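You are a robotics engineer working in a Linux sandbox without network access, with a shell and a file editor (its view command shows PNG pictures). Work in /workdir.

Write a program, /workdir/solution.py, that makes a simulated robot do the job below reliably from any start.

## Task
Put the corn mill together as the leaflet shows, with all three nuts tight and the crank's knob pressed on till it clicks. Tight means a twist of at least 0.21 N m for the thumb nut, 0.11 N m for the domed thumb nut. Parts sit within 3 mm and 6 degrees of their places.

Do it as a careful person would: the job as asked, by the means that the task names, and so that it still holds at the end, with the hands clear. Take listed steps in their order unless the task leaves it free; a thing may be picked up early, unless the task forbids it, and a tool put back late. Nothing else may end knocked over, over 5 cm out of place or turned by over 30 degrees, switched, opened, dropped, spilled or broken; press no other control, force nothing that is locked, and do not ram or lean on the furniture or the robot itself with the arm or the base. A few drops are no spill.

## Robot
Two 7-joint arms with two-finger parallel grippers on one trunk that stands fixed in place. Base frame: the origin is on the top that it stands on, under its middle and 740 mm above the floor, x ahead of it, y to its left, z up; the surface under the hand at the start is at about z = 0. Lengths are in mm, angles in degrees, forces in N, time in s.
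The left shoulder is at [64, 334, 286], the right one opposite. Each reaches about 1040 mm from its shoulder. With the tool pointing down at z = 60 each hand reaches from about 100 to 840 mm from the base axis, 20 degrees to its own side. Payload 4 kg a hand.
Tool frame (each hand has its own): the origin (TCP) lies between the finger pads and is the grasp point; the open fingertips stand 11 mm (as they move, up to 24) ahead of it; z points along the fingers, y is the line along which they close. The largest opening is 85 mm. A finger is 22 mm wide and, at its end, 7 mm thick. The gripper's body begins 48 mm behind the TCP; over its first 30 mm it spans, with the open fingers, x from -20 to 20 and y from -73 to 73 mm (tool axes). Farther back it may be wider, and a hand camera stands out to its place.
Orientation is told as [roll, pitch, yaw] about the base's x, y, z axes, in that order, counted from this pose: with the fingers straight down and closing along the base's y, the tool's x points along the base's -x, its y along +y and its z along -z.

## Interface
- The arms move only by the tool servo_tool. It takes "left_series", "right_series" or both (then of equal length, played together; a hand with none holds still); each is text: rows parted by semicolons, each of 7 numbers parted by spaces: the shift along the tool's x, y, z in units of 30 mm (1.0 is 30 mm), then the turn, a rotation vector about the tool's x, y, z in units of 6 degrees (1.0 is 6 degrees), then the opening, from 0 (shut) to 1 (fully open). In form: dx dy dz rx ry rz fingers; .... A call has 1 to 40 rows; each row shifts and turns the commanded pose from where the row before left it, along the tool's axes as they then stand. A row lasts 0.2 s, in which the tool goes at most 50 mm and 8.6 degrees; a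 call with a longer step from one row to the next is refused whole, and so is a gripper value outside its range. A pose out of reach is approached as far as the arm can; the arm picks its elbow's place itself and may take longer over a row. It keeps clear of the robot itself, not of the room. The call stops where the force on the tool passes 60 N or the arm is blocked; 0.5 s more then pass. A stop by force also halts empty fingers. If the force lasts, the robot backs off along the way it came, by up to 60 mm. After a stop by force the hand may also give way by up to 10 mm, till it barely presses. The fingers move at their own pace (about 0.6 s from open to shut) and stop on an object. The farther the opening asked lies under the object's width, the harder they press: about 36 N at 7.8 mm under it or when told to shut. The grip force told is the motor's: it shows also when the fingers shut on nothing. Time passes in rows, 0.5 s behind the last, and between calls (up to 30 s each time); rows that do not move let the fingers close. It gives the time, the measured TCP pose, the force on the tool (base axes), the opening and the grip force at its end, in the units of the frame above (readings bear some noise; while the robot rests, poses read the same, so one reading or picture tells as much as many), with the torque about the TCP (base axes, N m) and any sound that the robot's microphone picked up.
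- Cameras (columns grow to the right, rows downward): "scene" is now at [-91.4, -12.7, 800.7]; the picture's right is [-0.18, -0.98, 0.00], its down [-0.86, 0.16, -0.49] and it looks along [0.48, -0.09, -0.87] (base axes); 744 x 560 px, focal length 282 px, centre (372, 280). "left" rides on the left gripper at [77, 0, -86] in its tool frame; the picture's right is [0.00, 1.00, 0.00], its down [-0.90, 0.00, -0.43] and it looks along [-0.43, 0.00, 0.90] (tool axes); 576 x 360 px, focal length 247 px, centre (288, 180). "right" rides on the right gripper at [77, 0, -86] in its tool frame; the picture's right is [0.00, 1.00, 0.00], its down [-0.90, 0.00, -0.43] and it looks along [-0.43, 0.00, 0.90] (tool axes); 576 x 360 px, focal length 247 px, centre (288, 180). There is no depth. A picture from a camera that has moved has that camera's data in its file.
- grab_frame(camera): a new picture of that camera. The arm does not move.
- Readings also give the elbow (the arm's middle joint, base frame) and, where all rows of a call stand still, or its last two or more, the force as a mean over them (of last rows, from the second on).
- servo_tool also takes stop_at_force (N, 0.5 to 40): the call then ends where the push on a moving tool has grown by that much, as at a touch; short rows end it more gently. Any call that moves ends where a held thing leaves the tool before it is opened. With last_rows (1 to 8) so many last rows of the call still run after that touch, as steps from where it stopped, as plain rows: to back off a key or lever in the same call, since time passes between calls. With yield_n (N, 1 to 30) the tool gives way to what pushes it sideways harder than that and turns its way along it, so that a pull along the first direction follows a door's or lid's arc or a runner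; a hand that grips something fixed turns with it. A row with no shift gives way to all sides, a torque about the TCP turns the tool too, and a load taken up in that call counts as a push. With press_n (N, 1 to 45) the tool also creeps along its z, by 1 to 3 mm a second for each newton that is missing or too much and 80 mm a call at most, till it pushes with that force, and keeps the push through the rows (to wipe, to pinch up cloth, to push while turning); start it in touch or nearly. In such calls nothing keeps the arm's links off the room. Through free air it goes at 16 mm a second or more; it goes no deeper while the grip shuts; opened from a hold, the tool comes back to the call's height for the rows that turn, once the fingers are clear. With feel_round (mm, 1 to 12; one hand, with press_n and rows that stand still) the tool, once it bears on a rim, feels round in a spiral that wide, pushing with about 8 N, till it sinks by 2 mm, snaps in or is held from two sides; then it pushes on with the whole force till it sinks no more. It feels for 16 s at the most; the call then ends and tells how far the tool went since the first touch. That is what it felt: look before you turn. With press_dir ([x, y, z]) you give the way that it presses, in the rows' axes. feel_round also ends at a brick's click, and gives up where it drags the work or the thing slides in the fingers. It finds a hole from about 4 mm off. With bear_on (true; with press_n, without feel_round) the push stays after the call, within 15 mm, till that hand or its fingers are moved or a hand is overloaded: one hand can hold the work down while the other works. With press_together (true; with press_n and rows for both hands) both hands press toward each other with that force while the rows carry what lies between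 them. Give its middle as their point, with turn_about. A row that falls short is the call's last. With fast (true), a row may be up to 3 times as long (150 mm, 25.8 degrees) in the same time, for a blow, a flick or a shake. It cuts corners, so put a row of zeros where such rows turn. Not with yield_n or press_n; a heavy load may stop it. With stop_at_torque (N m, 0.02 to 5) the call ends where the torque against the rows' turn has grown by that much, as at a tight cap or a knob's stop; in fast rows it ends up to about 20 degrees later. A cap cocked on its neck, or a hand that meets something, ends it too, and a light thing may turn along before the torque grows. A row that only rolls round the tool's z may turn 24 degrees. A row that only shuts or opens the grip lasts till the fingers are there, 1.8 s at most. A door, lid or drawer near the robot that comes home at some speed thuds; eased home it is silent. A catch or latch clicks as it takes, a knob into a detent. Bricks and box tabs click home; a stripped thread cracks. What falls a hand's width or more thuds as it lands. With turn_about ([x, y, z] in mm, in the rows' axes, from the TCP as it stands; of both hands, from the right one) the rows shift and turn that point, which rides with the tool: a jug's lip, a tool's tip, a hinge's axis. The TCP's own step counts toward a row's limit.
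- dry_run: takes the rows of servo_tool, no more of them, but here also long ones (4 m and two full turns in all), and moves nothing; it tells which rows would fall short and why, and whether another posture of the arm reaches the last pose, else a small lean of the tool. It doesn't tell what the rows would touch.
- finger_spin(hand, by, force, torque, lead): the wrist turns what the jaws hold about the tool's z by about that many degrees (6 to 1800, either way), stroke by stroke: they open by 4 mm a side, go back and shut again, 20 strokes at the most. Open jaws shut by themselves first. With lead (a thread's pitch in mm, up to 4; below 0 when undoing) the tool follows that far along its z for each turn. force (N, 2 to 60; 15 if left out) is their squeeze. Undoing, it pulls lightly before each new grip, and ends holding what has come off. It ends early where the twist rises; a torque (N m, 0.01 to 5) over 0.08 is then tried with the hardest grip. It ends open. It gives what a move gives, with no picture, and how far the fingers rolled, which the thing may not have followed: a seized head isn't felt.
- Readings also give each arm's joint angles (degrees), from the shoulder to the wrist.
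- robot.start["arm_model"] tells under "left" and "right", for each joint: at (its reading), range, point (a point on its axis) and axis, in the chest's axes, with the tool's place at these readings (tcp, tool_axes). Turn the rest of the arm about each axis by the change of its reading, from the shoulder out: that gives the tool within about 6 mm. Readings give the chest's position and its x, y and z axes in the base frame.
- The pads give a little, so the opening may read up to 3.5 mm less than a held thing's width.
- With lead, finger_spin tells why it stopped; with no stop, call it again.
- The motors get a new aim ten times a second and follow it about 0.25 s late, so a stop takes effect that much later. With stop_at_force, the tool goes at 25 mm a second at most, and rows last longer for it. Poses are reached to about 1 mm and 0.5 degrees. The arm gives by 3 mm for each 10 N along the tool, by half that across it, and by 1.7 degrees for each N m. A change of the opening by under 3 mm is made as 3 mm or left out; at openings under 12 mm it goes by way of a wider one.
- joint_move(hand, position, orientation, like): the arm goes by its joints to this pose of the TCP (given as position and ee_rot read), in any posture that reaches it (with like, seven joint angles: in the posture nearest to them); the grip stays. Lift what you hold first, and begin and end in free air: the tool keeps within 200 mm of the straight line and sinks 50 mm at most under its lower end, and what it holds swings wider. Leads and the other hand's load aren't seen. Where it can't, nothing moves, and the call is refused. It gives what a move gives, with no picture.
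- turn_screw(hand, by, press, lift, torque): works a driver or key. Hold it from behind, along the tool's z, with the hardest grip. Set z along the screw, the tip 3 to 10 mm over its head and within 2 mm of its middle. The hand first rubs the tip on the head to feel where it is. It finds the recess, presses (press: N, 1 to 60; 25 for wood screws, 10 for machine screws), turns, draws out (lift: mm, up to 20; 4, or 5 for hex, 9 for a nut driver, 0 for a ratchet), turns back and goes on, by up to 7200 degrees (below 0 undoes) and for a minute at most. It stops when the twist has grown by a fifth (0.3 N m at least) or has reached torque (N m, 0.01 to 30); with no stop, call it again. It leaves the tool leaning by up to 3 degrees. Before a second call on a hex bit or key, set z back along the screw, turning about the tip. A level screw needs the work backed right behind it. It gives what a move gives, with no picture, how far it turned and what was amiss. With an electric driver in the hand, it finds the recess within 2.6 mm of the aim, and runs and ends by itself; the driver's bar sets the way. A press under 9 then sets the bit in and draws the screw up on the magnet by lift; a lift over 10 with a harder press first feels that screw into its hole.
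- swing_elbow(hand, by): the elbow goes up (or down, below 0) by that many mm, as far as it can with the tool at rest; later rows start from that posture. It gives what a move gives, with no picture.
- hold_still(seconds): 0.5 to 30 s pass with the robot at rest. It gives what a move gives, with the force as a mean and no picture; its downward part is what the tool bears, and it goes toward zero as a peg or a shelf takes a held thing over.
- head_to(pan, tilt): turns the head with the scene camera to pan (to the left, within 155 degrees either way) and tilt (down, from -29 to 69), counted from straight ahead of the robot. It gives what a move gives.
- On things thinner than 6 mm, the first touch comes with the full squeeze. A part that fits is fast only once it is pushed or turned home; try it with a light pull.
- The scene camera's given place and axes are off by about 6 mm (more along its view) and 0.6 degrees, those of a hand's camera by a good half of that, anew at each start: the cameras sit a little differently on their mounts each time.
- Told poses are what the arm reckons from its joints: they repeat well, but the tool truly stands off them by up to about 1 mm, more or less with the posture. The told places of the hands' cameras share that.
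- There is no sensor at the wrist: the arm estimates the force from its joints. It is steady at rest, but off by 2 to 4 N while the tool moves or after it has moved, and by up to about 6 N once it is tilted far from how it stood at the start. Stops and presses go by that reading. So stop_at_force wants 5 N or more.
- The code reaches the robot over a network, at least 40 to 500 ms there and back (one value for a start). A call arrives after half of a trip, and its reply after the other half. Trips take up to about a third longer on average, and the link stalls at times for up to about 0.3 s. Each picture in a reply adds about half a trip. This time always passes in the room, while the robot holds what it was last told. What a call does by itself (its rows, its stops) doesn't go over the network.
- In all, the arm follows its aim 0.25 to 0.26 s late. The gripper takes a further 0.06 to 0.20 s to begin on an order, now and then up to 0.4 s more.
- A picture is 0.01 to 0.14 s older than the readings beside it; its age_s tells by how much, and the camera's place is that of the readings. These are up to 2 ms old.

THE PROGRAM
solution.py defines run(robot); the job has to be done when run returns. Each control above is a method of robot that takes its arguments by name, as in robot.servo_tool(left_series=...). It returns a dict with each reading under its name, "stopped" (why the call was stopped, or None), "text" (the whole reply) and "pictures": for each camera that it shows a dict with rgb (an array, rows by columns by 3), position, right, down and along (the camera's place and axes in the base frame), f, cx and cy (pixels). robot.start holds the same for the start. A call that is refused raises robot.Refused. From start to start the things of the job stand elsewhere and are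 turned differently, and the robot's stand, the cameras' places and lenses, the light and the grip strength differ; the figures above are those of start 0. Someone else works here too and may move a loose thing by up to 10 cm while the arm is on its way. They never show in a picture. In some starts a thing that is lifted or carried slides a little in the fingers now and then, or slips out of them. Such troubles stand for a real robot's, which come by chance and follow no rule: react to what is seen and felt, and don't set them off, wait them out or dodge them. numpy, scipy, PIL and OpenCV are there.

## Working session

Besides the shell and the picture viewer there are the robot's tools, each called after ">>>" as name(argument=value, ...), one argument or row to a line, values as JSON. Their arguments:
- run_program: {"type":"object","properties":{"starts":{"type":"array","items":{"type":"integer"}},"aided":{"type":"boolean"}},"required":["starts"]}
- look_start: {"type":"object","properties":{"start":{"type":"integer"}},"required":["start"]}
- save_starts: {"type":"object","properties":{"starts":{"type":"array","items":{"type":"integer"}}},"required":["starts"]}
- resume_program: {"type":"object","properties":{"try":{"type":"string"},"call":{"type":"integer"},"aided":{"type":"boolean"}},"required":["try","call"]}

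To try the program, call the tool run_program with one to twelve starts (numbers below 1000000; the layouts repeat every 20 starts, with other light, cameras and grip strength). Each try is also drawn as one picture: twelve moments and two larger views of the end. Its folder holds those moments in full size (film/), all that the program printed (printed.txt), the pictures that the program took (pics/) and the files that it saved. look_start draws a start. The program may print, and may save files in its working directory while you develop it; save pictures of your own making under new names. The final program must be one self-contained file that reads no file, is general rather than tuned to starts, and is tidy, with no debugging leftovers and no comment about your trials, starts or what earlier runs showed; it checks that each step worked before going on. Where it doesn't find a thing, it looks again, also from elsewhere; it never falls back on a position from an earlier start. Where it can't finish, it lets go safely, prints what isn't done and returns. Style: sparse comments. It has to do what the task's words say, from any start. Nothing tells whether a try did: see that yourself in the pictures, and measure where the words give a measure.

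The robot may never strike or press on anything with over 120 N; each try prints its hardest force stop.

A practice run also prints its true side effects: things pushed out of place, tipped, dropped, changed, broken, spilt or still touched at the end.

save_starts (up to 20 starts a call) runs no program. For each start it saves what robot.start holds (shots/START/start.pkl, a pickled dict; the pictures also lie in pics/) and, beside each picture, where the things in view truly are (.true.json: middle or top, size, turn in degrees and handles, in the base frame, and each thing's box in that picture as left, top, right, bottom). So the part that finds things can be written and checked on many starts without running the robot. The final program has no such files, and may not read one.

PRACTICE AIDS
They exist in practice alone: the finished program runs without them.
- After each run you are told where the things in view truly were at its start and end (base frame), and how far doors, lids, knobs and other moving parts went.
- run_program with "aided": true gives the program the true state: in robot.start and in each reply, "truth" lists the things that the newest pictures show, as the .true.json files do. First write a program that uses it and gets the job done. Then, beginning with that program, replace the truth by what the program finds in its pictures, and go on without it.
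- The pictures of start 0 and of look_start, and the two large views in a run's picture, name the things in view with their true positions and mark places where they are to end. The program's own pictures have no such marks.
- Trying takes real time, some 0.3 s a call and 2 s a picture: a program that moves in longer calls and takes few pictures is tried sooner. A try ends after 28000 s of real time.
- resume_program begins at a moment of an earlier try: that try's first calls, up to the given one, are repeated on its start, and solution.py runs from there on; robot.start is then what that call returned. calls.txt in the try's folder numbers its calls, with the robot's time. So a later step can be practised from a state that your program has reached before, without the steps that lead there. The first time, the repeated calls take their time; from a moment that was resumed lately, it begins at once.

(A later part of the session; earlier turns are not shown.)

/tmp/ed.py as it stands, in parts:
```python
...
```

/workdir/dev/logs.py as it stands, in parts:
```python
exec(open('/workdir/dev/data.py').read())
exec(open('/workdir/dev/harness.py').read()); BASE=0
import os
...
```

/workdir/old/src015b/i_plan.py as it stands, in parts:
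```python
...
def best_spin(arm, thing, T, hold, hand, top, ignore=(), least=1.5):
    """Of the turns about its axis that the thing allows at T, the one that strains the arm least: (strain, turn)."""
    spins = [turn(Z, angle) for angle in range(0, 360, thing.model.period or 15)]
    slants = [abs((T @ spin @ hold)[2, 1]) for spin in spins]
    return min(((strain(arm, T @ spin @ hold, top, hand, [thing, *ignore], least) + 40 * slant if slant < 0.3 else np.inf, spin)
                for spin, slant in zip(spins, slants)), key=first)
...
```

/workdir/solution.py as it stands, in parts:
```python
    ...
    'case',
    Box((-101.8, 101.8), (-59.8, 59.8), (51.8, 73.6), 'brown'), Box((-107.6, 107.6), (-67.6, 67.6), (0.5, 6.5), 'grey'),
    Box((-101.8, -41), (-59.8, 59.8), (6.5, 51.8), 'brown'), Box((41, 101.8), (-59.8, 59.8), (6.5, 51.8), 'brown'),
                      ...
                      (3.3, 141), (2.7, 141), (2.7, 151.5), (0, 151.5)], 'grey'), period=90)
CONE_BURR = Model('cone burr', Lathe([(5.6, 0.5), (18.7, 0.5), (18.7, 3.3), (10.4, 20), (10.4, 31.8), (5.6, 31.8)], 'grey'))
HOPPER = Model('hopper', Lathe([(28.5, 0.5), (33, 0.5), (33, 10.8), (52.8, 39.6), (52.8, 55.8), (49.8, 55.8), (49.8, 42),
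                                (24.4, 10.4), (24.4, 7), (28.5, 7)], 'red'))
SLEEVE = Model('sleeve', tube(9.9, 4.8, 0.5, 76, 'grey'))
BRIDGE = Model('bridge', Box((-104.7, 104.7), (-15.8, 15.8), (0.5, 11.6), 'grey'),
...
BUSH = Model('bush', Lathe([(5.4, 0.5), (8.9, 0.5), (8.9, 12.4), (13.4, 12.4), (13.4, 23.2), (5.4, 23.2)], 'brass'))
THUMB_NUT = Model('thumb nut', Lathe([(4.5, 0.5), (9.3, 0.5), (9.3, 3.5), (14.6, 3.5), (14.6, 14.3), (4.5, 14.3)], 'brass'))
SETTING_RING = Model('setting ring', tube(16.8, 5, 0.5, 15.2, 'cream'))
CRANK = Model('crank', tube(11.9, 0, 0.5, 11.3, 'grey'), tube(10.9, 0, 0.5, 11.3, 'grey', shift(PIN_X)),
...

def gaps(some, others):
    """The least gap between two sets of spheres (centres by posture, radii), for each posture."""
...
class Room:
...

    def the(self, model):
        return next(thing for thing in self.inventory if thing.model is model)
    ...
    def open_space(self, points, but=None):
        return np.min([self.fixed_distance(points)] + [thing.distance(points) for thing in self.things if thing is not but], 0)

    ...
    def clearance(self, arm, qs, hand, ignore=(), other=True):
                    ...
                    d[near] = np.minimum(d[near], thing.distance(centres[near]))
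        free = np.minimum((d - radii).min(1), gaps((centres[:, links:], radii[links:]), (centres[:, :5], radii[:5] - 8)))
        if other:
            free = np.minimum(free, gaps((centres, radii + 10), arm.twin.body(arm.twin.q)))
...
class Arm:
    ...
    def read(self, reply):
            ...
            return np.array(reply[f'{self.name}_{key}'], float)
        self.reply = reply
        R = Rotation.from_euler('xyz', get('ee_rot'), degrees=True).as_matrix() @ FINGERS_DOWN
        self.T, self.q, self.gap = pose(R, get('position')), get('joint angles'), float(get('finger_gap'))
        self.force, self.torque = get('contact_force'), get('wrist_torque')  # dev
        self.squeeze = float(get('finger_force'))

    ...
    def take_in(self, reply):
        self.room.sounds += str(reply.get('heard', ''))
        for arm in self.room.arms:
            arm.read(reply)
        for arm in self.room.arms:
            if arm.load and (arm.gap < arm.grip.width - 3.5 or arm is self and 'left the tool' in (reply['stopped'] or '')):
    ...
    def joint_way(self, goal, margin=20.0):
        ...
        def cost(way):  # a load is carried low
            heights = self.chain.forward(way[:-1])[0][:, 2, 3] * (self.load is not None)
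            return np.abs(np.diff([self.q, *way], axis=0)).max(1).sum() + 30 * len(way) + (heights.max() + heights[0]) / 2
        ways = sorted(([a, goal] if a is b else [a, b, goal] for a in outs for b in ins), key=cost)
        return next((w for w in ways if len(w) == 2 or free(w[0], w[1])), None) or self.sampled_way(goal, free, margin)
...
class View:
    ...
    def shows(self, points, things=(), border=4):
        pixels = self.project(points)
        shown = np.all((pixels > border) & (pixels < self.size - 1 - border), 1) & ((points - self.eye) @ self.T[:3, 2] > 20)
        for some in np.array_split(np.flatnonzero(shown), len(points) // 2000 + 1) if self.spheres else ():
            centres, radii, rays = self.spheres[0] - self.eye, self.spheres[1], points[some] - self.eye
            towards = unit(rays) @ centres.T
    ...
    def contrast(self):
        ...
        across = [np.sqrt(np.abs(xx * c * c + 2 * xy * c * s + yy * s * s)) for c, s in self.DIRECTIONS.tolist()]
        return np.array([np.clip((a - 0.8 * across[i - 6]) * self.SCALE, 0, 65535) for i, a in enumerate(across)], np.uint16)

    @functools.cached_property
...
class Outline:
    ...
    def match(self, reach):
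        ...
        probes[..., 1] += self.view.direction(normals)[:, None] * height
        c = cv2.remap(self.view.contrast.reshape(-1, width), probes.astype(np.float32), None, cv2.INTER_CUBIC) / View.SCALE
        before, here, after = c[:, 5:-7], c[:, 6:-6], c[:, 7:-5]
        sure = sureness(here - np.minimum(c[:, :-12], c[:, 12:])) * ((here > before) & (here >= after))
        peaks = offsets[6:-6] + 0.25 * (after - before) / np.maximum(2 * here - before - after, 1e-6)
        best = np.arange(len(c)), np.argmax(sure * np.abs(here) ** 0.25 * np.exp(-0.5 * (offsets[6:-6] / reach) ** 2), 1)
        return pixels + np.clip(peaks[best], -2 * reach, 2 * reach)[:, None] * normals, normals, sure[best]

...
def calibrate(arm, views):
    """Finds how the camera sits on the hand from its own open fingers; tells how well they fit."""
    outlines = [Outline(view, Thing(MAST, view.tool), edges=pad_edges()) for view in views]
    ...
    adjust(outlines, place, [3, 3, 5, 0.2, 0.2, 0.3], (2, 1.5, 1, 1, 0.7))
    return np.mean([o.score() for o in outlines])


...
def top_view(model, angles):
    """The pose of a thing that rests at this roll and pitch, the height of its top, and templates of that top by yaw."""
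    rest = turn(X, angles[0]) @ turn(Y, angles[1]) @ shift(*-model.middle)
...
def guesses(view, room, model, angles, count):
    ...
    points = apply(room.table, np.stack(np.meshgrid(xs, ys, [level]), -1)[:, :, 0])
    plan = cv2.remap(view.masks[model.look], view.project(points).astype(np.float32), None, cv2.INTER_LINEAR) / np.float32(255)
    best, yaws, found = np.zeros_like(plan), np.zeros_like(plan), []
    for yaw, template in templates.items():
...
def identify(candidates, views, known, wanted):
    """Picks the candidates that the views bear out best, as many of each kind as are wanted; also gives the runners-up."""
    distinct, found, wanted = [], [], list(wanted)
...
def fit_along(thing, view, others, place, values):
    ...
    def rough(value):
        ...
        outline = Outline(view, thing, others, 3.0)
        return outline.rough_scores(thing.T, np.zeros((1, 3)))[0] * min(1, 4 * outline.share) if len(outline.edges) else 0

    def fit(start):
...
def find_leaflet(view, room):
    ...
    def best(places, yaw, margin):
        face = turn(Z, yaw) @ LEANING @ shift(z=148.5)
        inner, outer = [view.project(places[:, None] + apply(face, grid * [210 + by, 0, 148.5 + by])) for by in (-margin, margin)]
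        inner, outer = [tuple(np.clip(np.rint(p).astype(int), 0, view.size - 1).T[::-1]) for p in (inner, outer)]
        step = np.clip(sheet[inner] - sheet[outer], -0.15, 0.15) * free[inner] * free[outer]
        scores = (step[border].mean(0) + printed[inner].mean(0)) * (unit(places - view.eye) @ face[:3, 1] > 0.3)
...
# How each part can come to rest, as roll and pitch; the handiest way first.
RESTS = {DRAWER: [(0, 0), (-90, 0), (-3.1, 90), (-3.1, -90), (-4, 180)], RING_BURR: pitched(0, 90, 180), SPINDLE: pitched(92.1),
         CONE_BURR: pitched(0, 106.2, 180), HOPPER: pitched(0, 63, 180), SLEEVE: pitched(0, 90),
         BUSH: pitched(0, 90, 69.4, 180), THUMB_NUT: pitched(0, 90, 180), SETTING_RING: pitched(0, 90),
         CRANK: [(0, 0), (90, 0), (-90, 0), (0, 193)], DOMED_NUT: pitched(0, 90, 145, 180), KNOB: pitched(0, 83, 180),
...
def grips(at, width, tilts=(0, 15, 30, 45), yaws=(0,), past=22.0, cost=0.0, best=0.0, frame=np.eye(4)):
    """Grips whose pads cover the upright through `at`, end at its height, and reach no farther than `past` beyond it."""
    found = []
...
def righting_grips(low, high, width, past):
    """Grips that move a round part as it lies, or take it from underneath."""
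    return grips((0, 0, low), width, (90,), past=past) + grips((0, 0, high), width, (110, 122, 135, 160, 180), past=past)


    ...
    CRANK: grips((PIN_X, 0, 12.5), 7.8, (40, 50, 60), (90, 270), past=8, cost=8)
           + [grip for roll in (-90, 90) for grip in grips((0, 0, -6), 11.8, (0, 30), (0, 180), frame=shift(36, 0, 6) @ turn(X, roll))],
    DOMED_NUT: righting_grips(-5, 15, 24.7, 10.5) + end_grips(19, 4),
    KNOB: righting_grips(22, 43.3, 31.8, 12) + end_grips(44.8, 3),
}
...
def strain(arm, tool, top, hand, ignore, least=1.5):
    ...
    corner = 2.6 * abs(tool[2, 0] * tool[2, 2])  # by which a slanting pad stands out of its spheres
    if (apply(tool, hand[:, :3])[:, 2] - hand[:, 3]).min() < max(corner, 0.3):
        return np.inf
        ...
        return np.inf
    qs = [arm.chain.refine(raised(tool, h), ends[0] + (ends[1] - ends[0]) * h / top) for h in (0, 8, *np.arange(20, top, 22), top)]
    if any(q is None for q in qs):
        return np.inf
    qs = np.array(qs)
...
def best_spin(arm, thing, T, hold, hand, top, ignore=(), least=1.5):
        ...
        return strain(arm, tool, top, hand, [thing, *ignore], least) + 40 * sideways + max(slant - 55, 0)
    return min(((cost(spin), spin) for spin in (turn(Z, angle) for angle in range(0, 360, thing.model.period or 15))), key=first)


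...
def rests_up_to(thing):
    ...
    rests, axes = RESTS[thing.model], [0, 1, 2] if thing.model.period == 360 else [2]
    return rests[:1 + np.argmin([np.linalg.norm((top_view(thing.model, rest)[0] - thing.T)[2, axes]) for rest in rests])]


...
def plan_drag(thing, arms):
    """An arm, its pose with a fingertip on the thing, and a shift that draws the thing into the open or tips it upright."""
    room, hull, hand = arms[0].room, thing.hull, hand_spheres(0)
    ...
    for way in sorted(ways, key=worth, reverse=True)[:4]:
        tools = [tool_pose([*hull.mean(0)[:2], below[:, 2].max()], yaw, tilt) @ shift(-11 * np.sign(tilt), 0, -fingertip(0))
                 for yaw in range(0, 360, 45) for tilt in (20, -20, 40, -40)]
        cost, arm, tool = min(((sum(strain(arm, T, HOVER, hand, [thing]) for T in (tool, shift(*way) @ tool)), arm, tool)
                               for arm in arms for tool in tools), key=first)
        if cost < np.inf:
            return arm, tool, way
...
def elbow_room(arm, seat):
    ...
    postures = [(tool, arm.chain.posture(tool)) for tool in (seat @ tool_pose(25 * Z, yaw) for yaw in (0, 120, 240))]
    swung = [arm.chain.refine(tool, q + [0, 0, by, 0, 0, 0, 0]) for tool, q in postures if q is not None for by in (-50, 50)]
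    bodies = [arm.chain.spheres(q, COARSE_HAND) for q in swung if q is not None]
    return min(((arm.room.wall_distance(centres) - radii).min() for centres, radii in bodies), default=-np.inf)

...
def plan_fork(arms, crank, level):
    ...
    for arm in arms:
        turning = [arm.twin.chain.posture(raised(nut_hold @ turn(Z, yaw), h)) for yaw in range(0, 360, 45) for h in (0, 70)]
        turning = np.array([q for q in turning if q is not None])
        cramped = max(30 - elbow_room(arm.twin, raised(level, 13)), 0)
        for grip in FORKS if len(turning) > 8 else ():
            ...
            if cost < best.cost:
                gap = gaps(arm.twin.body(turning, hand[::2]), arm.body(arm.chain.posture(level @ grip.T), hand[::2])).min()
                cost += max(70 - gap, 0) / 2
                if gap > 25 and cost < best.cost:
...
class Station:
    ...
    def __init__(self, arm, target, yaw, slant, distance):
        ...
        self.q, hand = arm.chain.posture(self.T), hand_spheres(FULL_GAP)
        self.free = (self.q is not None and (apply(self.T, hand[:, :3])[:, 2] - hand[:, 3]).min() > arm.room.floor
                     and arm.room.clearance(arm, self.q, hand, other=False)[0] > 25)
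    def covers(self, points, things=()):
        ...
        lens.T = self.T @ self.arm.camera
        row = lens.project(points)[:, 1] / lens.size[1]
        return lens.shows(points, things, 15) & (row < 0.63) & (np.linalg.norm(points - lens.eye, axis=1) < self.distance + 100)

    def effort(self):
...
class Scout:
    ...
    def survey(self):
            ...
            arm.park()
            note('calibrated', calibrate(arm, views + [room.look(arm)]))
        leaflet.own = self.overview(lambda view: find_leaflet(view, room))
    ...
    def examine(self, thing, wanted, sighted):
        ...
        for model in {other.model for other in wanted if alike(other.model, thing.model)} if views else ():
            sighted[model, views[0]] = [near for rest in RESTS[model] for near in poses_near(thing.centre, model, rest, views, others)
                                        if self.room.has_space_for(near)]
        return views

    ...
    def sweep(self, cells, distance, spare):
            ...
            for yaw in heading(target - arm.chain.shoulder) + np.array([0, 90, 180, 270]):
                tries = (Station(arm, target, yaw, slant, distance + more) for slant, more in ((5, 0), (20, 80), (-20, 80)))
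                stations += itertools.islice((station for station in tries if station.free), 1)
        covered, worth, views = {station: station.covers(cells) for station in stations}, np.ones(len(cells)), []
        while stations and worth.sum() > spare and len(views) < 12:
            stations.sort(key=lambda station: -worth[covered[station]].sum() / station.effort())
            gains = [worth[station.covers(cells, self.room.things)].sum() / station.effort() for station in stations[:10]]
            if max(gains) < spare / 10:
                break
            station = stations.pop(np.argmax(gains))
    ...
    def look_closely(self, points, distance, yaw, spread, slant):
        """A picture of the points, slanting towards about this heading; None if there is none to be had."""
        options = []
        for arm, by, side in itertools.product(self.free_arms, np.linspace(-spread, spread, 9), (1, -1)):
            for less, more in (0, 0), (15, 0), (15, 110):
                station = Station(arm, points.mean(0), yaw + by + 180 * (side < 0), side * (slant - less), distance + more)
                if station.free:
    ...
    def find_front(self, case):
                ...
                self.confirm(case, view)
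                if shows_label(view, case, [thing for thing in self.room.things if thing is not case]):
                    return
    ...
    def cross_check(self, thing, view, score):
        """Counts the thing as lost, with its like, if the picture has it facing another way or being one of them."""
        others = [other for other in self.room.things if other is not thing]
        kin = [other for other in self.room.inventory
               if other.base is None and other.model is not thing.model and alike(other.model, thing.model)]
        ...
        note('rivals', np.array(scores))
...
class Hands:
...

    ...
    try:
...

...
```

```bash
cd /workdir && python - <<'E'
exec(open('/tmp/ed.py').read())
sub('c_models',"""CONE_BURR = Model('cone burr', Lathe([(5.6, 0.5), (18.7, 0.5), (18.7, 3.3), (10.4, 20), (10.4, 31.8), (5.6, 31.8)], 'grey'))
HOPPER = Model('hopper', Lathe([(28.5, 0.5), (33, 0.5), (33, 10.8), (52.8, 39.6), (52.8, 55.8), (49.8, 55.8), (49.8, 42),
                                (24.4, 10.4), (24.4, 7), (28.5, 7)], 'red'))""",
"""CONE_BURR = Model(
    'cone burr', Lathe([(5.6, 0.5), (18.7, 0.5), (18.7, 3.3), (10.4, 20), (10.4, 31.8), (5.6, 31.8)], 'grey'))
HOPPER = Model('hopper', Lathe([(28.5, 0.5), (33, 0.5), (33, 10.8), (52.8, 39.6), (52.8, 55.8), (49.8, 55.8),
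                                (49.8, 42), (24.4, 10.4), (24.4, 7), (28.5, 7)], 'red'))""")
sub('c_models',"THUMB_NUT = Model('thumb nut', Lathe(","THUMB_NUT = Model(\n    'thumb nut', Lathe(")
sub('c_models',"""    Box((-101.8, 101.8), (-59.8, 59.8), (51.8, 73.6), 'brown'), Box((-107.6, 107.6), (-67.6, 67.6), (0.5, 6.5), 'grey'),""","""    Box((-101.8, 101.8), (-59.8, 59.8), (51.8, 73.6), 'brown'), Box((-107.6, 107.6), (-67.6, 67.6), (0.5, 6.5), 'grey'),""")

sub('e_motion',"""    def the(self, model):""","""    def besides(self, thing):
        return [other for other in self.things if other is not thing]

    def the(self, model):""")
sub('e_motion',"""        return np.min([self.fixed_distance(points)] + [thing.distance(points) for thing in self.things if thing is not but], 0)""",
"""        return np.min([self.fixed_distance(points)] + [thing.distance(points) for thing in self.besides(but)], 0)""")
sub('e_motion',"""        free = np.minimum((d - radii).min(1), gaps((centres[:, links:], radii[links:]), (centres[:, :5], radii[:5] - 8)))
""","""        own_arm = gaps((centres[:, links:], radii[links:]), (centres[:, :5], radii[:5] - 8))
        free = np.minimum((d - radii).min(1), own_arm)
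""")
sub('e_motion',"""        for arm in self.room.arms:
            if arm.load and (arm.gap < arm.grip.width - 3.5 or arm is self and 'left the tool' in (reply['stopped'] or '')):
""","""        told = 'left the tool' in (reply['stopped'] or '')
        for arm in self.room.arms:
            if arm.load and (arm.gap < arm.grip.width - 3.5 or arm is self and told):
""")
sub('e_motion',"""            return np.abs(np.diff([self.q, *way], axis=0)).max(1).sum() + 30 * len(way) + (heights.max() + heights[0]) / 2
""","""            length = np.abs(np.diff([self.q, *way], axis=0)).max(1).sum()
            return length + 30 * len(way) + (heights.max() + heights[0]) / 2
""")
sub('e_motion',"""        self.reply = reply
""","")
sub('e_motion',"""        self.force, self.torque = get('contact_force'), get('wrist_torque')  # dev
""","")

sub('f_view',"""        shown = np.all((pixels > border) & (pixels < self.size - 1 - border), 1) & ((points - self.eye) @ self.T[:3, 2] > 20)
""","""        shown = np.all((pixels > border) & (pixels < self.size - 1 - border), 1)
        shown &= (points - self.eye) @ self.T[:3, 2] > 20
""")
sub('f_view',"""        return np.array([np.clip((a - 0.8 * across[i - 6]) * self.SCALE, 0, 65535) for i, a in enumerate(across)], np.uint16)
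""","""        counts = [np.clip((a - 0.8 * across[i - 6]) * self.SCALE, 0, 65535) for i, a in enumerate(across)]
        return np.array(counts, np.uint16)
""")
sub('g_fit',"""        c = cv2.remap(self.view.contrast.reshape(-1, width), probes.astype(np.float32), None, cv2.INTER_CUBIC) / View.SCALE
""","""        stacked = self.view.contrast.reshape(-1, width)
        c = cv2.remap(stacked, probes.astype(np.float32), None, cv2.INTER_CUBIC) / View.SCALE
""")
sub('g_fit',"""        best = np.arange(len(c)), np.argmax(sure * np.abs(here) ** 0.25 * np.exp(-0.5 * (offsets[6:-6] / reach) ** 2), 1)
""","""        nearness = np.exp(-0.5 * (offsets[6:-6] / reach) ** 2)
        best = np.arange(len(c)), np.argmax(sure * np.abs(here) ** 0.25 * nearness, 1)
""")
sub('g_fit',"from its own open fingers; tells how well they fit.","from its own open fingers.")
sub('g_fit',"""    return np.mean([o.score() for o in outlines])
""","""    note('calibrated', np.mean([o.score() for o in outlines]))
""")
sub('j_scout',"note('calibrated', calibrate(arm, views + [room.look(arm)]))","calibrate(arm, views + [room.look(arm)])")

sub('h_find',"The pose of a thing that rests at this roll and pitch, the height of its top, and templates of that top by yaw.","The pose of a thing at rest at this roll and pitch, the height of its top, and templates of that top by yaw.")
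sub('h_find',"""    plan = cv2.remap(view.masks[model.look], view.project(points).astype(np.float32), None, cv2.INTER_LINEAR) / np.float32(255)
""","""    pixels = view.project(points).astype(np.float32)
    plan = cv2.remap(view.masks[model.look], pixels, None, cv2.INTER_LINEAR) / np.float32(255)
""")
sub('h_find',"Picks the candidates that the views bear out best, as many of each kind as are wanted; also gives the runners-up.","The candidates that the views bear out best, as many of each kind as are wanted, and the runners-up.")
sub('h_find',"""        return outline.rough_scores(thing.T, np.zeros((1, 3)))[0] * min(1, 4 * outline.share) if len(outline.edges) else 0
""","""        if len(outline.edges) == 0:
            return 0.0
        return outline.rough_scores(thing.T, np.zeros((1, 3)))[0] * min(1, 4 * outline.share)
""")
sub('h_find',"""        inner, outer = [view.project(places[:, None] + apply(face, grid * [210 + by, 0, 148.5 + by])) for by in (-margin, margin)]
""","""        inner, outer = [view.project(places[:, None] + apply(face, grid * [210 + by, 0, 148.5 + by]))
                        for by in (-margin, margin)]
""")

sub('i_plan',"""RESTS = {DRAWER: [(0, 0), (-90, 0), (-3.1, 90), (-3.1, -90), (-4, 180)], RING_BURR: pitched(0, 90, 180), SPINDLE: pitched(92.1),
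         CONE_BURR: pitched(0, 106.2, 180), HOPPER: pitched(0, 63, 180), SLEEVE: pitched(0, 90),
""","""RESTS = {DRAWER: [(0, 0), (-90, 0), (-3.1, 90), (-3.1, -90), (-4, 180)], RING_BURR: pitched(0, 90, 180),
         SPINDLE: pitched(92.1), CONE_BURR: pitched(0, 106.2, 180), HOPPER: pitched(0, 63, 180), SLEEVE: pitched(0, 90),
""")
sub('i_plan',"Grips whose pads cover the upright through `at`, end at its height, and reach no farther than `past` beyond it.","Grips whose pads cover the upright through `at`, end at its height, and reach at most `past` beyond it.")
sub('i_plan',"""    return grips((0, 0, low), width, (90,), past=past) + grips((0, 0, high), width, (110, 122, 135, 160, 180), past=past)
""","""    return (grips((0, 0, low), width, (90,), past=past)
            + grips((0, 0, high), width, (110, 122, 135, 160, 180), past=past))
""")
sub('i_plan',"""           + [grip for roll in (-90, 90) for grip in grips((0, 0, -6), 11.8, (0, 30), (0, 180), frame=shift(36, 0, 6) @ turn(X, roll))],
""","""           + [grip for roll in (-90, 90)
              for grip in grips((0, 0, -6), 11.8, (0, 30), (0, 180), frame=shift(36, 0, 6) @ turn(X, roll))],
""")
sub('i_plan',"""    qs = [arm.chain.refine(raised(tool, h), ends[0] + (ends[1] - ends[0]) * h / top) for h in (0, 8, *np.arange(20, top, 22), top)]
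""","""    qs = [arm.chain.refine(raised(tool, h), ends[0] + (ends[1] - ends[0]) * h / top)
          for h in (0, 8, *np.arange(20, top, 22), top)]
""")
sub('i_plan',"""    return min(((cost(spin), spin) for spin in (turn(Z, angle) for angle in range(0, 360, thing.model.period or 15))), key=first)
""","""    spins = [turn(Z, angle) for angle in range(0, 360, thing.model.period or 15)]
    return min(((cost(spin), spin) for spin in spins), key=first)
""")
sub('i_plan',"""    return rests[:1 + np.argmin([np.linalg.norm((top_view(thing.model, rest)[0] - thing.T)[2, axes]) for rest in rests])]
""","""    misses = [np.linalg.norm((top_view(thing.model, rest)[0] - thing.T)[2, axes]) for rest in rests]
    return rests[:1 + np.argmin(misses)]
""")
sub('i_plan',"An arm, its pose with a fingertip on the thing, and a shift that draws the thing into the open or tips it upright.","An arm, its pose with a fingertip on the thing, and a shift that draws that into the open or tips it upright.")
sub('i_plan',"""        tools = [tool_pose([*hull.mean(0)[:2], below[:, 2].max()], yaw, tilt) @ shift(-11 * np.sign(tilt), 0, -fingertip(0))
                 for yaw in range(0, 360, 45) for tilt in (20, -20, 40, -40)]
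        cost, arm, tool = min(((sum(strain(arm, T, HOVER, hand, [thing]) for T in (tool, shift(*way) @ tool)), arm, tool)
                               for arm in arms for tool in tools), key=first)
""","""        top = [*hull.mean(0)[:2], below[:, 2].max()]
        tools = [tool_pose(top, yaw, tilt) @ shift(-11 * np.sign(tilt), 0, -fingertip(0))
                 for yaw in range(0, 360, 45) for tilt in (20, -20, 40, -40)]
        options = [(sum(strain(arm, T, HOVER, hand, [thing]) for T in (tool, shift(*way) @ tool)), arm, tool)
                   for arm in arms for tool in tools]
        cost, arm, tool = min(options, key=first)
""")
sub('i_plan',"""    swung = [arm.chain.refine(tool, q + [0, 0, by, 0, 0, 0, 0]) for tool, q in postures if q is not None for by in (-50, 50)]
""","""    swung = [arm.chain.refine(tool, q + [0, 0, by, 0, 0, 0, 0])
             for tool, q in postures if q is not None for by in (-50, 50)]
""")
sub('i_plan',"""        turning = [arm.twin.chain.posture(raised(nut_hold @ turn(Z, yaw), h)) for yaw in range(0, 360, 45) for h in (0, 70)]
""","""        turning = [arm.twin.chain.posture(raised(nut_hold @ turn(Z, yaw), h))
                   for yaw in range(0, 360, 45) for h in (0, 70)]
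""")
sub('i_plan',"""                gap = gaps(arm.twin.body(turning, hand[::2]), arm.body(arm.chain.posture(level @ grip.T), hand[::2])).min()
""","""                forking = arm.chain.posture(level @ grip.T)
                gap = gaps(arm.twin.body(turning, hand[::2]), arm.body(forking, hand[::2])).min()
""")

sub('j_scout',"""        row = lens.project(points)[:, 1] / lens.size[1]
        return lens.shows(points, things, 15) & (row < 0.63) & (np.linalg.norm(points - lens.eye, axis=1) < self.distance + 100)
""","""        above_fingers = lens.project(points)[:, 1] / lens.size[1] < 0.63
        near = np.linalg.norm(points - lens.eye, axis=1) < self.distance + 100
        return lens.shows(points, things, 15) & above_fingers & near
""")
sub('j_scout',"""            sighted[model, views[0]] = [near for rest in RESTS[model] for near in poses_near(thing.centre, model, rest, views, others)
                                        if self.room.has_space_for(near)]
""","""            nearby = [near for rest in RESTS[model] for near in poses_near(thing.centre, model, rest, views, others)]
            sighted[model, views[0]] = [near for near in nearby if self.room.has_space_for(near)]
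""")
sub('j_scout',"""                tries = (Station(arm, target, yaw, slant, distance + more) for slant, more in ((5, 0), (20, 80), (-20, 80)))
""","""                tries = (Station(arm, target, yaw, slant, distance + more)
                         for slant, more in ((5, 0), (20, 80), (-20, 80)))
""")
sub('j_scout',"""            gains = [worth[station.covers(cells, self.room.things)].sum() / station.effort() for station in stations[:10]]
""","""            gains = [worth[station.covers(cells, self.room.things)].sum() / station.effort()
                     for station in stations[:10]]
""")
sub('j_scout',"""        options = []
        for arm, by""","""        options, middle = [], points.mean(0)
        for arm, by""")
sub('j_scout',"station = Station(arm, points.mean(0), yaw","station = Station(arm, middle, yaw")
sub('j_scout',"""        rivals += [Thing(model, thing.T) for model in dict.fromkeys(other.model for other in kin) if thing.T[2, 2] > 0.9]
""","""        if thing.T[2, 2] > 0.9:
            rivals += [Thing(model, thing.T) for model in dict.fromkeys(other.model for other in kin)]
""")
sub('j_scout',"refit(Thing(thing.model, thing.T), view, [other for other in self.room.things if other is not thing])","refit(Thing(thing.model, thing.T), view, self.room.besides(thing))")
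sub('j_scout',"""        others = [other for other in self.room.things if other is not thing]
        kin""","""        kin""")
sub('j_scout',"scores = [refit(rival, view, others)[0] for rival in rivals]","scores = [refit(rival, view, self.room.besides(thing))[0] for rival in rivals]")
sub('j_scout',"shows_label(view, case, [thing for thing in self.room.things if thing is not case])","shows_label(view, case, self.room.besides(case))")

sub('k_job',"""        cost = np.linalg.norm(cells - thing.centre, axis=1) / 10 + np.maximum(70 - space, 0) + np.abs(reach - 460).mean(0) / 4
        cost += np.maximum(150 - cells[:, 0], 0) / 3
""","""        cost = np.linalg.norm(cells - thing.centre, axis=1) / 10 + np.maximum(70 - space, 0)
        cost += np.abs(reach - 460).mean(0) / 4 + np.maximum(150 - cells[:, 0], 0) / 3
""")
sub('k_job',"""            return any(self.set_aside(other) for other in sorted(others, key=lambda other: other.distance(hand).min())[:2])
""","""            nearest = sorted(others, key=lambda other: other.distance(hand).min())
            return any(self.set_aside(other) for other in nearest[:2])
""")
sub('k_job',"""            arm.play([raised(tool, h) for h in np.unique(heights[(heights < start) & (heights > -2.1)])[::-1]], stop_at_force=7)
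""","""            heights = np.unique(heights[(heights < start) & (heights > -2.1)])[::-1]
            arm.play([raised(tool, h) for h in heights], stop_at_force=7)
""")
sub('k_job',"""            hand, near = arm.spheres(), self.room.things
            points = apply(arm.T, hand[:, :3])
            tops = [thing.hull[:, 2].max() for thing in near if thing is not arm.load
                    and np.linalg.norm((thing.centre - arm.T[:3, 3])[:2]) < thing.model.radius + 100 and thing.model is not LEAFLET]
            rise = max(tops + [80]) + 25 - (points[:, 2] - hand[:, 3]).min()
""","""            tops = [thing.hull[:, 2].max() for thing in self.room.besides(arm.load) if thing.model is not LEAFLET
                    and np.linalg.norm((thing.centre - arm.T[:3, 3])[:2]) < thing.model.radius + 100]
            rise = max(tops + [80]) + 25 - lowest(arm.T, arm.spheres())
""")
sub('k_job',"over = thing.hull[:, 2].max() + 8 - (apply(tool, plan.grip.hand[:, :3])[:, 2] - plan.grip.hand[:, 3]).min()","over = thing.hull[:, 2].max() + 8 - lowest(tool, plan.grip.hand)")
sub('i_plan',"if (apply(tool, hand[:, :3])[:, 2] - hand[:, 3]).min() < max(corner, 0.3):","if lowest(tool, hand) < max(corner, 0.3):")
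sub('j_scout',"self.q is not None and (apply(self.T, hand[:, :3])[:, 2] - hand[:, 3]).min() > arm.room.floor","self.q is not None and lowest(self.T, hand) > arm.room.floor")
sub('e_motion',"""def gaps(some, others):""","""def lowest(tool, spheres):
    return (apply(tool, spheres[:, :3])[:, 2] - spheres[:, 3]).min()


def gaps(some, others):""")
sub('l_steps',"""        cost, arm, push = min(((sum(strain(arm, self.case.T @ T @ push, 90, hand_spheres(0), [drawer]) for T in (drawer.own, seat))
                                + 10 * abs(push[1, 2]), arm, push) for arm in self.arms for push in pushes), key=first)
""","""        options = [(sum(strain(arm, T @ push, 90, hand_spheres(0), [drawer]) for T in (drawer.T, self.case.T @ seat))
                    + 10 * abs(push[1, 2]), arm, push) for arm in self.arms for push in pushes]
        cost, arm, push = min(options, key=first)
""")
sub('l_steps',"""            score, _ = fit_along(drawer, view, self.room.things, lambda y: shift(y=-y) @ seat, np.arange(-1, 60, 1.5))
            note('drawer', (seat - drawer.own)[1, 3], score)
""","""            fit_along(drawer, view, self.room.things, lambda y: shift(y=-y) @ seat, np.arange(-1, 60, 1.5))
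            note('drawer', (seat - drawer.own)[1, 3])
""")
sub('l_steps',"self.drawer_gap(drawer, step.seat) > 2:","self.drawer_gap(drawer, step.seat) > 2.5:")
sub('l_steps',"""            except Trouble as trouble:
                print(f'{step.model.name}: {trouble}')
                note('TROUBLE', str(trouble))
""","""            except Exception as trouble:
                print(f'{step.model.name}: {trouble}')
                note('TROUBLE', str(trouble) if isinstance(trouble, Trouble) else 'BUG ' + traceback.format_exc())
""")
sub('l_steps',"with contextlib.suppress(Trouble):","with contextlib.suppress(Exception):")
sub('l_steps',"""    try:
        while steps and job.do(steps[0]):
            del steps[0]
    finally:
        job.leave()
        print(f'Not fitted: {", ".join(step.model.name for step in steps)}.' if steps else 'The mill is put together.')
""","""    while steps and job.do(steps[0]):
        del steps[0]
    job.leave()
    print(f'Not fitted: {", ".join(step.model.name for step in steps)}.' if steps else 'The mill is put together.')
""")
s=open('/workdir/dev/harness.py').read()
s+='''
read_ = Arm.read
def read_more(self, reply):
    read_(self, reply); self.reply = reply
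    self.force, self.torque = [np.array(reply[f'{self.name}_{k}'], float) for k in ('contact_force', 'wrist_torque')]
Arm.read = read_more
'''
open('/workdir/dev/harness.py','w').write(s)
E
cat dev/lib.py dev/fake.py
cat > dev/final.py <<'E'
"""Builds the final program and checks it for unused or undefined names."""
import glob,re,ast,builtins,collections,sys
s=''.join(l for f in sorted(glob.glob('/workdir/src/*.py')) for l in open(f) if not l.lstrip().startswith('note('))
assert 'note(' not in s and 'traceback' not in s
tree=ast.parse(s); open(sys.argv[1] if len(sys.argv)>1 else '/workdir/solution.py','w').write(s)
loads=collections.Counter(n.id for n in ast.walk(tree) if isinstance(n,ast.Name) and isinstance(n.ctx,ast.Load))
attrs=collections.Counter(n.attr for n in ast.walk(tree) if isinstance(n,ast.Attribute) and isinstance(n.ctx,ast.Load))
defined=set(dir(builtins))
for n in ast.walk(tree):
    if isinstance(n,(ast.FunctionDef,ast.ClassDef)):
        defined.add(n.name)
        if not loads[n.name] and not attrs[n.name] and not n.name.startswith('__') and n.name!='run': print('unused def',n.name)
    if isinstance(n,ast.Name) and isinstance(n.ctx,ast.Store):
        defined.add(n.id)
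        if not loads[n.id] and not attrs[n.id] and n.id!='_': print('unused name',n.id,n.lineno)
    if isinstance(n,ast.arg): defined.add(n.arg)
    if isinstance(n,ast.ExceptHandler): defined.add(n.name)
    if isinstance(n,ast.alias):
        defined.add(n.asname or n.name)
        if not loads[n.asname or n.name]: print('unused import',n.name)
    if isinstance(n,ast.Attribute) and isinstance(n.ctx,ast.Store) and not attrs[n.attr]: print('unused attr',n.attr,n.lineno)
    if isinstance(n,ast.FunctionDef):
        used={m.id for m in ast.walk(n) if isinstance(m,ast.Name) and isinstance(m.ctx,ast.Load)}
        for m in ast.walk(n):
            k=m.id if isinstance(m,ast.Name) and isinstance(m.ctx,ast.Store) else m.arg if isinstance(m,ast.arg) else None
            if k and k not in used and k not in('_','self'): print('unused local',k,'in',n.name,m.lineno)
print('undefined',set(loads)-defined,'long',[i+1 for i,l in enumerate(s.split('\n')) if len(l)>120],'lines',s.count('\n'),'comments',sum('#' in l for l in s.split('\n')))
E
python dev/final.py /tmp/final.py
```

```text
import glob,pickle,json,sys,time
import numpy as np
np.set_printoptions(precision=2,suppress=True,linewidth=170)
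for f in sorted(glob.glob('/workdir/src/*.py')):
    exec(compile(open(f).read(),f,'exec'))
def shot(s):
    st=pickle.load(open(f'/workdir/shots/{s}/start.pkl','rb'))
    tr={}
    for c in ('scene','left','right'):
        j=json.load(open(f'/workdir/shots/{s}/pics/000_{c}.true.json'))
        for t in (j['things'] if isinstance(j,dict) else j): tr[(t['name'],tuple(t['centre']))]=t
    return st,list(tr.values())
def note(*a): print(*[round(float(x),2) if isinstance(x,(float,np.floating)) else x for x in a])
"""A kinematic stand-in for the robot, to catch plain errors before a real try."""
exec(open('/workdir/dev/data.py').read())
class Sim:
    class Refused(Exception): pass
    def __init__(self,s):
        self.start,self.truth=shot(s); self.now={k:v for k,v in self.start.items() if k!='pictures'}; self.t=0
        self.chain={n:Chain(self.start['arm_model'][n],np.array(self.start['chest position'])) for n in('left','right')}
    def T(self,n): return pose(Rotation.from_euler('xyz',self.now[n+'_ee_rot'],degrees=True).as_matrix()@FINGERS_DOWN,self.now[n+'_position'])
    def set(self,n,T,q):
        self.now[n+'_position']=T[:3,3]; self.now[n+'_ee_rot']=Rotation.from_matrix(T[:3,:3]@FINGERS_DOWN).as_euler('xyz',degrees=True); self.now[n+'_joint angles']=q
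    def reply(self): return dict(self.now,stopped=None,text='')
    def joint_move(self,hand,position,orientation,like):
        self.set(hand,pose(Rotation.from_euler('xyz',orientation,degrees=True).as_matrix()@FINGERS_DOWN,position),like); return self.reply()
    def hold_still(self,seconds): return self.reply()
    def servo_tool(self,**k):
        for n in('left','right'):
            for row in k.get(n+'_series','').split(';'):
                if row:
                    v=np.array(row.split(),float); T=self.T(n)@shift(*v[:3]*30)@turn(v[3:6],6)
                    self.set(n,T,self.chain[n].refine(T,self.now[n+'_joint angles'])); self.now[n+'_finger_gap']=v[6]*FULL_GAP
        return self.reply()
    def grab_frame(self,camera): return dict(pictures=self.start['pictures'])
unused local eye in edges 123
undefined set() long [] lines 2357 comments 34
```

```bash
cd /workdir; ls; ls dev src; cat dev/lib.py; tail -40 dev/harness.py; cat dev/fake.py | head -80
```

```text
dev
m.png
m0.png
m1.png
old
pics
runs
shots
show2.py
show_truth.py
solution.py
src
start0
dev:
base.py
build.py
bundle.pkl
bundle.py
cands0.pkl
cands1.pkl
chk_survey.py
close.pkl
crops.py
data.py
drops.py
dry.py
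dry_rest.py
fake.py
feats0.pkl
feats1.pkl
final.py
grid.py
harness.py
ims.pkl
inhand.py
inhand2.py
kin.py
layouts.pkl
layouts.py
lib.py
logs.py
mk_cands.py
mk_close.py
mk_feats.py
mon.sh
mont.py
params.py
refusals.py
run_aided.py
run_dev.py
run_drop.py
run_scout.py
run_side.py
run_survey.py
show_ims.py
side.py
slides.py
survey_core.py
svy.py
t_boost.py
t_col.py
t_crank.py
t_dr.py
t_find.py
t_fit.py
t_ident.py
t_leaf.py
t_leaf2.py
t_map.py
t_pads.py
t_park.py
t_plan.py
t_rest.py
t_spot.py
t_table.py
tl.py
why.py

src:
a_geom.py
b_solid.py
c_models.py
d_kin.py
e_motion.py
f_view.py
g_fit.py
h_find.py
i_plan.py
j_scout.py
k_job.py
l_steps.py
import glob,pickle,json,sys,time
import numpy as np
np.set_printoptions(precision=2,suppress=True,linewidth=170)
for f in sorted(glob.glob('/workdir/src/*.py')):
    exec(compile(open(f).read(),f,'exec'))
def shot(s):
    st=pickle.load(open(f'/workdir/shots/{s}/start.pkl','rb'))
    tr={}
    for c in ('scene','left','right'):
        j=json.load(open(f'/workdir/shots/{s}/pics/000_{c}.true.json'))
        for t in (j['things'] if isinstance(j,dict) else j): tr[(t['name'],tuple(t['centre']))]=t
    return st,list(tr.values())
def note(*a): print(*[round(float(x),2) if isinstance(x,(float,np.floating)) else x for x in a])
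        def f(**k):
            t0, st = time.time(), JOB and state_of(JOB[0], -1)
            try: r = getattr(self._r, name)(**k)
            except self.Refused as e:
                note('REFUSED', name, str(e)[:300], {a: np.round(b) for a, b in k.items() if a in ('position', 'like')}, JOB and [a.q.round() for a in JOB[0].arms]); REFUSED.append(len(LOG)); raise
            LOG.append(dict(tool=name, args=k, reply=pack(r), state=st, wall=(t0, time.time())))
            if SINK: pickle.dump(LOG[-1], SINK); SINK.flush(); LOG[-1] = dict(reply={k: r[k] for k in ('time', 'truth') if k in r})
            extra = [l for l in r.get('text', '').split('\n') if not l.startswith(('time', 'left_', 'right_', 'chest', 'head', 'left j', 'right j')) and 'by as much as was asked' not in l]
            if extra and name != 'grab_frame': note('   >>', name, ' | '.join(extra)[:500])
            return r
        return f
REFUSED, SINK = [], open('calls.pkl', 'wb') if __name__ != '__main__' else None
def state_of(job, step):
    th = job.room.inventory
    def base(t): return None if t.base is None else th.index(t.base) if t.base in th else t.base.name
    def grip(a): return next(((m.name, (G + SPARE_GRIPS[m]).index(a.grip)) for m, G in GRIPS.items() if a.grip in G + SPARE_GRIPS[m]), None)
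    return dict(step=step, call=len(LOG) + BASE, table=job.room.table, floor=job.room.floor, things=[(t.name, t.own, base(t), t.lost) for t in th],
                arms=[(a.camera, a.aim, a.opening, grip(a), a.busy) for a in job.arms])
def restore(job, st, now):
    room = job.room
    models = {m.name: m for m in globals().values() if isinstance(m, Model)}
    room.table, room.floor = st['table'], st.get('floor', 100.)
    if room.table is not None:
        cells = apply(room.table, list(itertools.product(range(-385, 386, 22), range(-583, 584, 22), [10])))
        job.scout.cells = cells[room.fixed_distance(cells) > 10]
    room.inventory = [Thing(models[n], T, None, bool(lost and lost[0])) for n, T, b, *lost in st['things']]
    for t, (n, T, b, *_) in zip(room.inventory, st['things']):
        if b is not None: t.base = room.inventory[b] if isinstance(b, int) else job.arms[b == 'right']
        if t.model is CASE: job.case = t
    for a, (c, aim, o, *more) in zip(job.arms, st['arms']):
        if 'left_position' in now: a.read(now)
        a.camera, a.aim, a.opening = c, aim, o
        a.load = next((t for t in room.inventory if t.base is a), None)
        if more: a.grip, a.busy = more[0] and ((GRIPS[models[more[0][0]]] + SPARE_GRIPS[models[more[0][0]]]) * 3)[more[0][1]], more[1]

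read_ = Arm.read
def read_more(self, reply):
    read_(self, reply); self.reply = reply
    self.force, self.torque = [np.array(reply[f'{self.name}_{k}'], float) for k in ('contact_force', 'wrist_torque')]
Arm.read = read_more
"""A kinematic stand-in for the robot, to catch plain errors before a real try."""
exec(open('/workdir/dev/data.py').read())
class Sim:
    class Refused(Exception): pass
    def __init__(self,s):
        self.start,self.truth=shot(s); self.now={k:v for k,v in self.start.items() if k!='pictures'}; self.t=0
        self.chain={n:Chain(self.start['arm_model'][n],np.array(self.start['chest position'])) for n in('left','right')}
    def T(self,n): return pose(Rotation.from_euler('xyz',self.now[n+'_ee_rot'],degrees=True).as_matrix()@FINGERS_DOWN,self.now[n+'_position'])
    def set(self,n,T,q):
        self.now[n+'_position']=T[:3,3]; self.now[n+'_ee_rot']=Rotation.from_matrix(T[:3,:3]@FINGERS_DOWN).as_euler('xyz',degrees=True); self.now[n+'_joint angles']=q
    def reply(self): return dict(self.now,stopped=None,text='')
    def joint_move(self,hand,position,orientation,like):
        self.set(hand,pose(Rotation.from_euler('xyz',orientation,degrees=True).as_matrix()@FINGERS_DOWN,position),like); return self.reply()
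    def hold_still(self,seconds): return self.reply()
    def servo_tool(self,**k):
        for n in('left','right'):
            for row in k.get(n+'_series','').split(';'):
                if row:
                    v=np.array(row.split(),float); T=self.T(n)@shift(*v[:3]*30)@turn(v[3:6],6)
                    self.set(n,T,self.chain[n].refine(T,self.now[n+'_joint angles'])); self.now[n+'_finger_gap']=v[6]*FULL_GAP
        return self.reply()
    def grab_frame(self,camera): return dict(pictures=self.start['pictures'])
```

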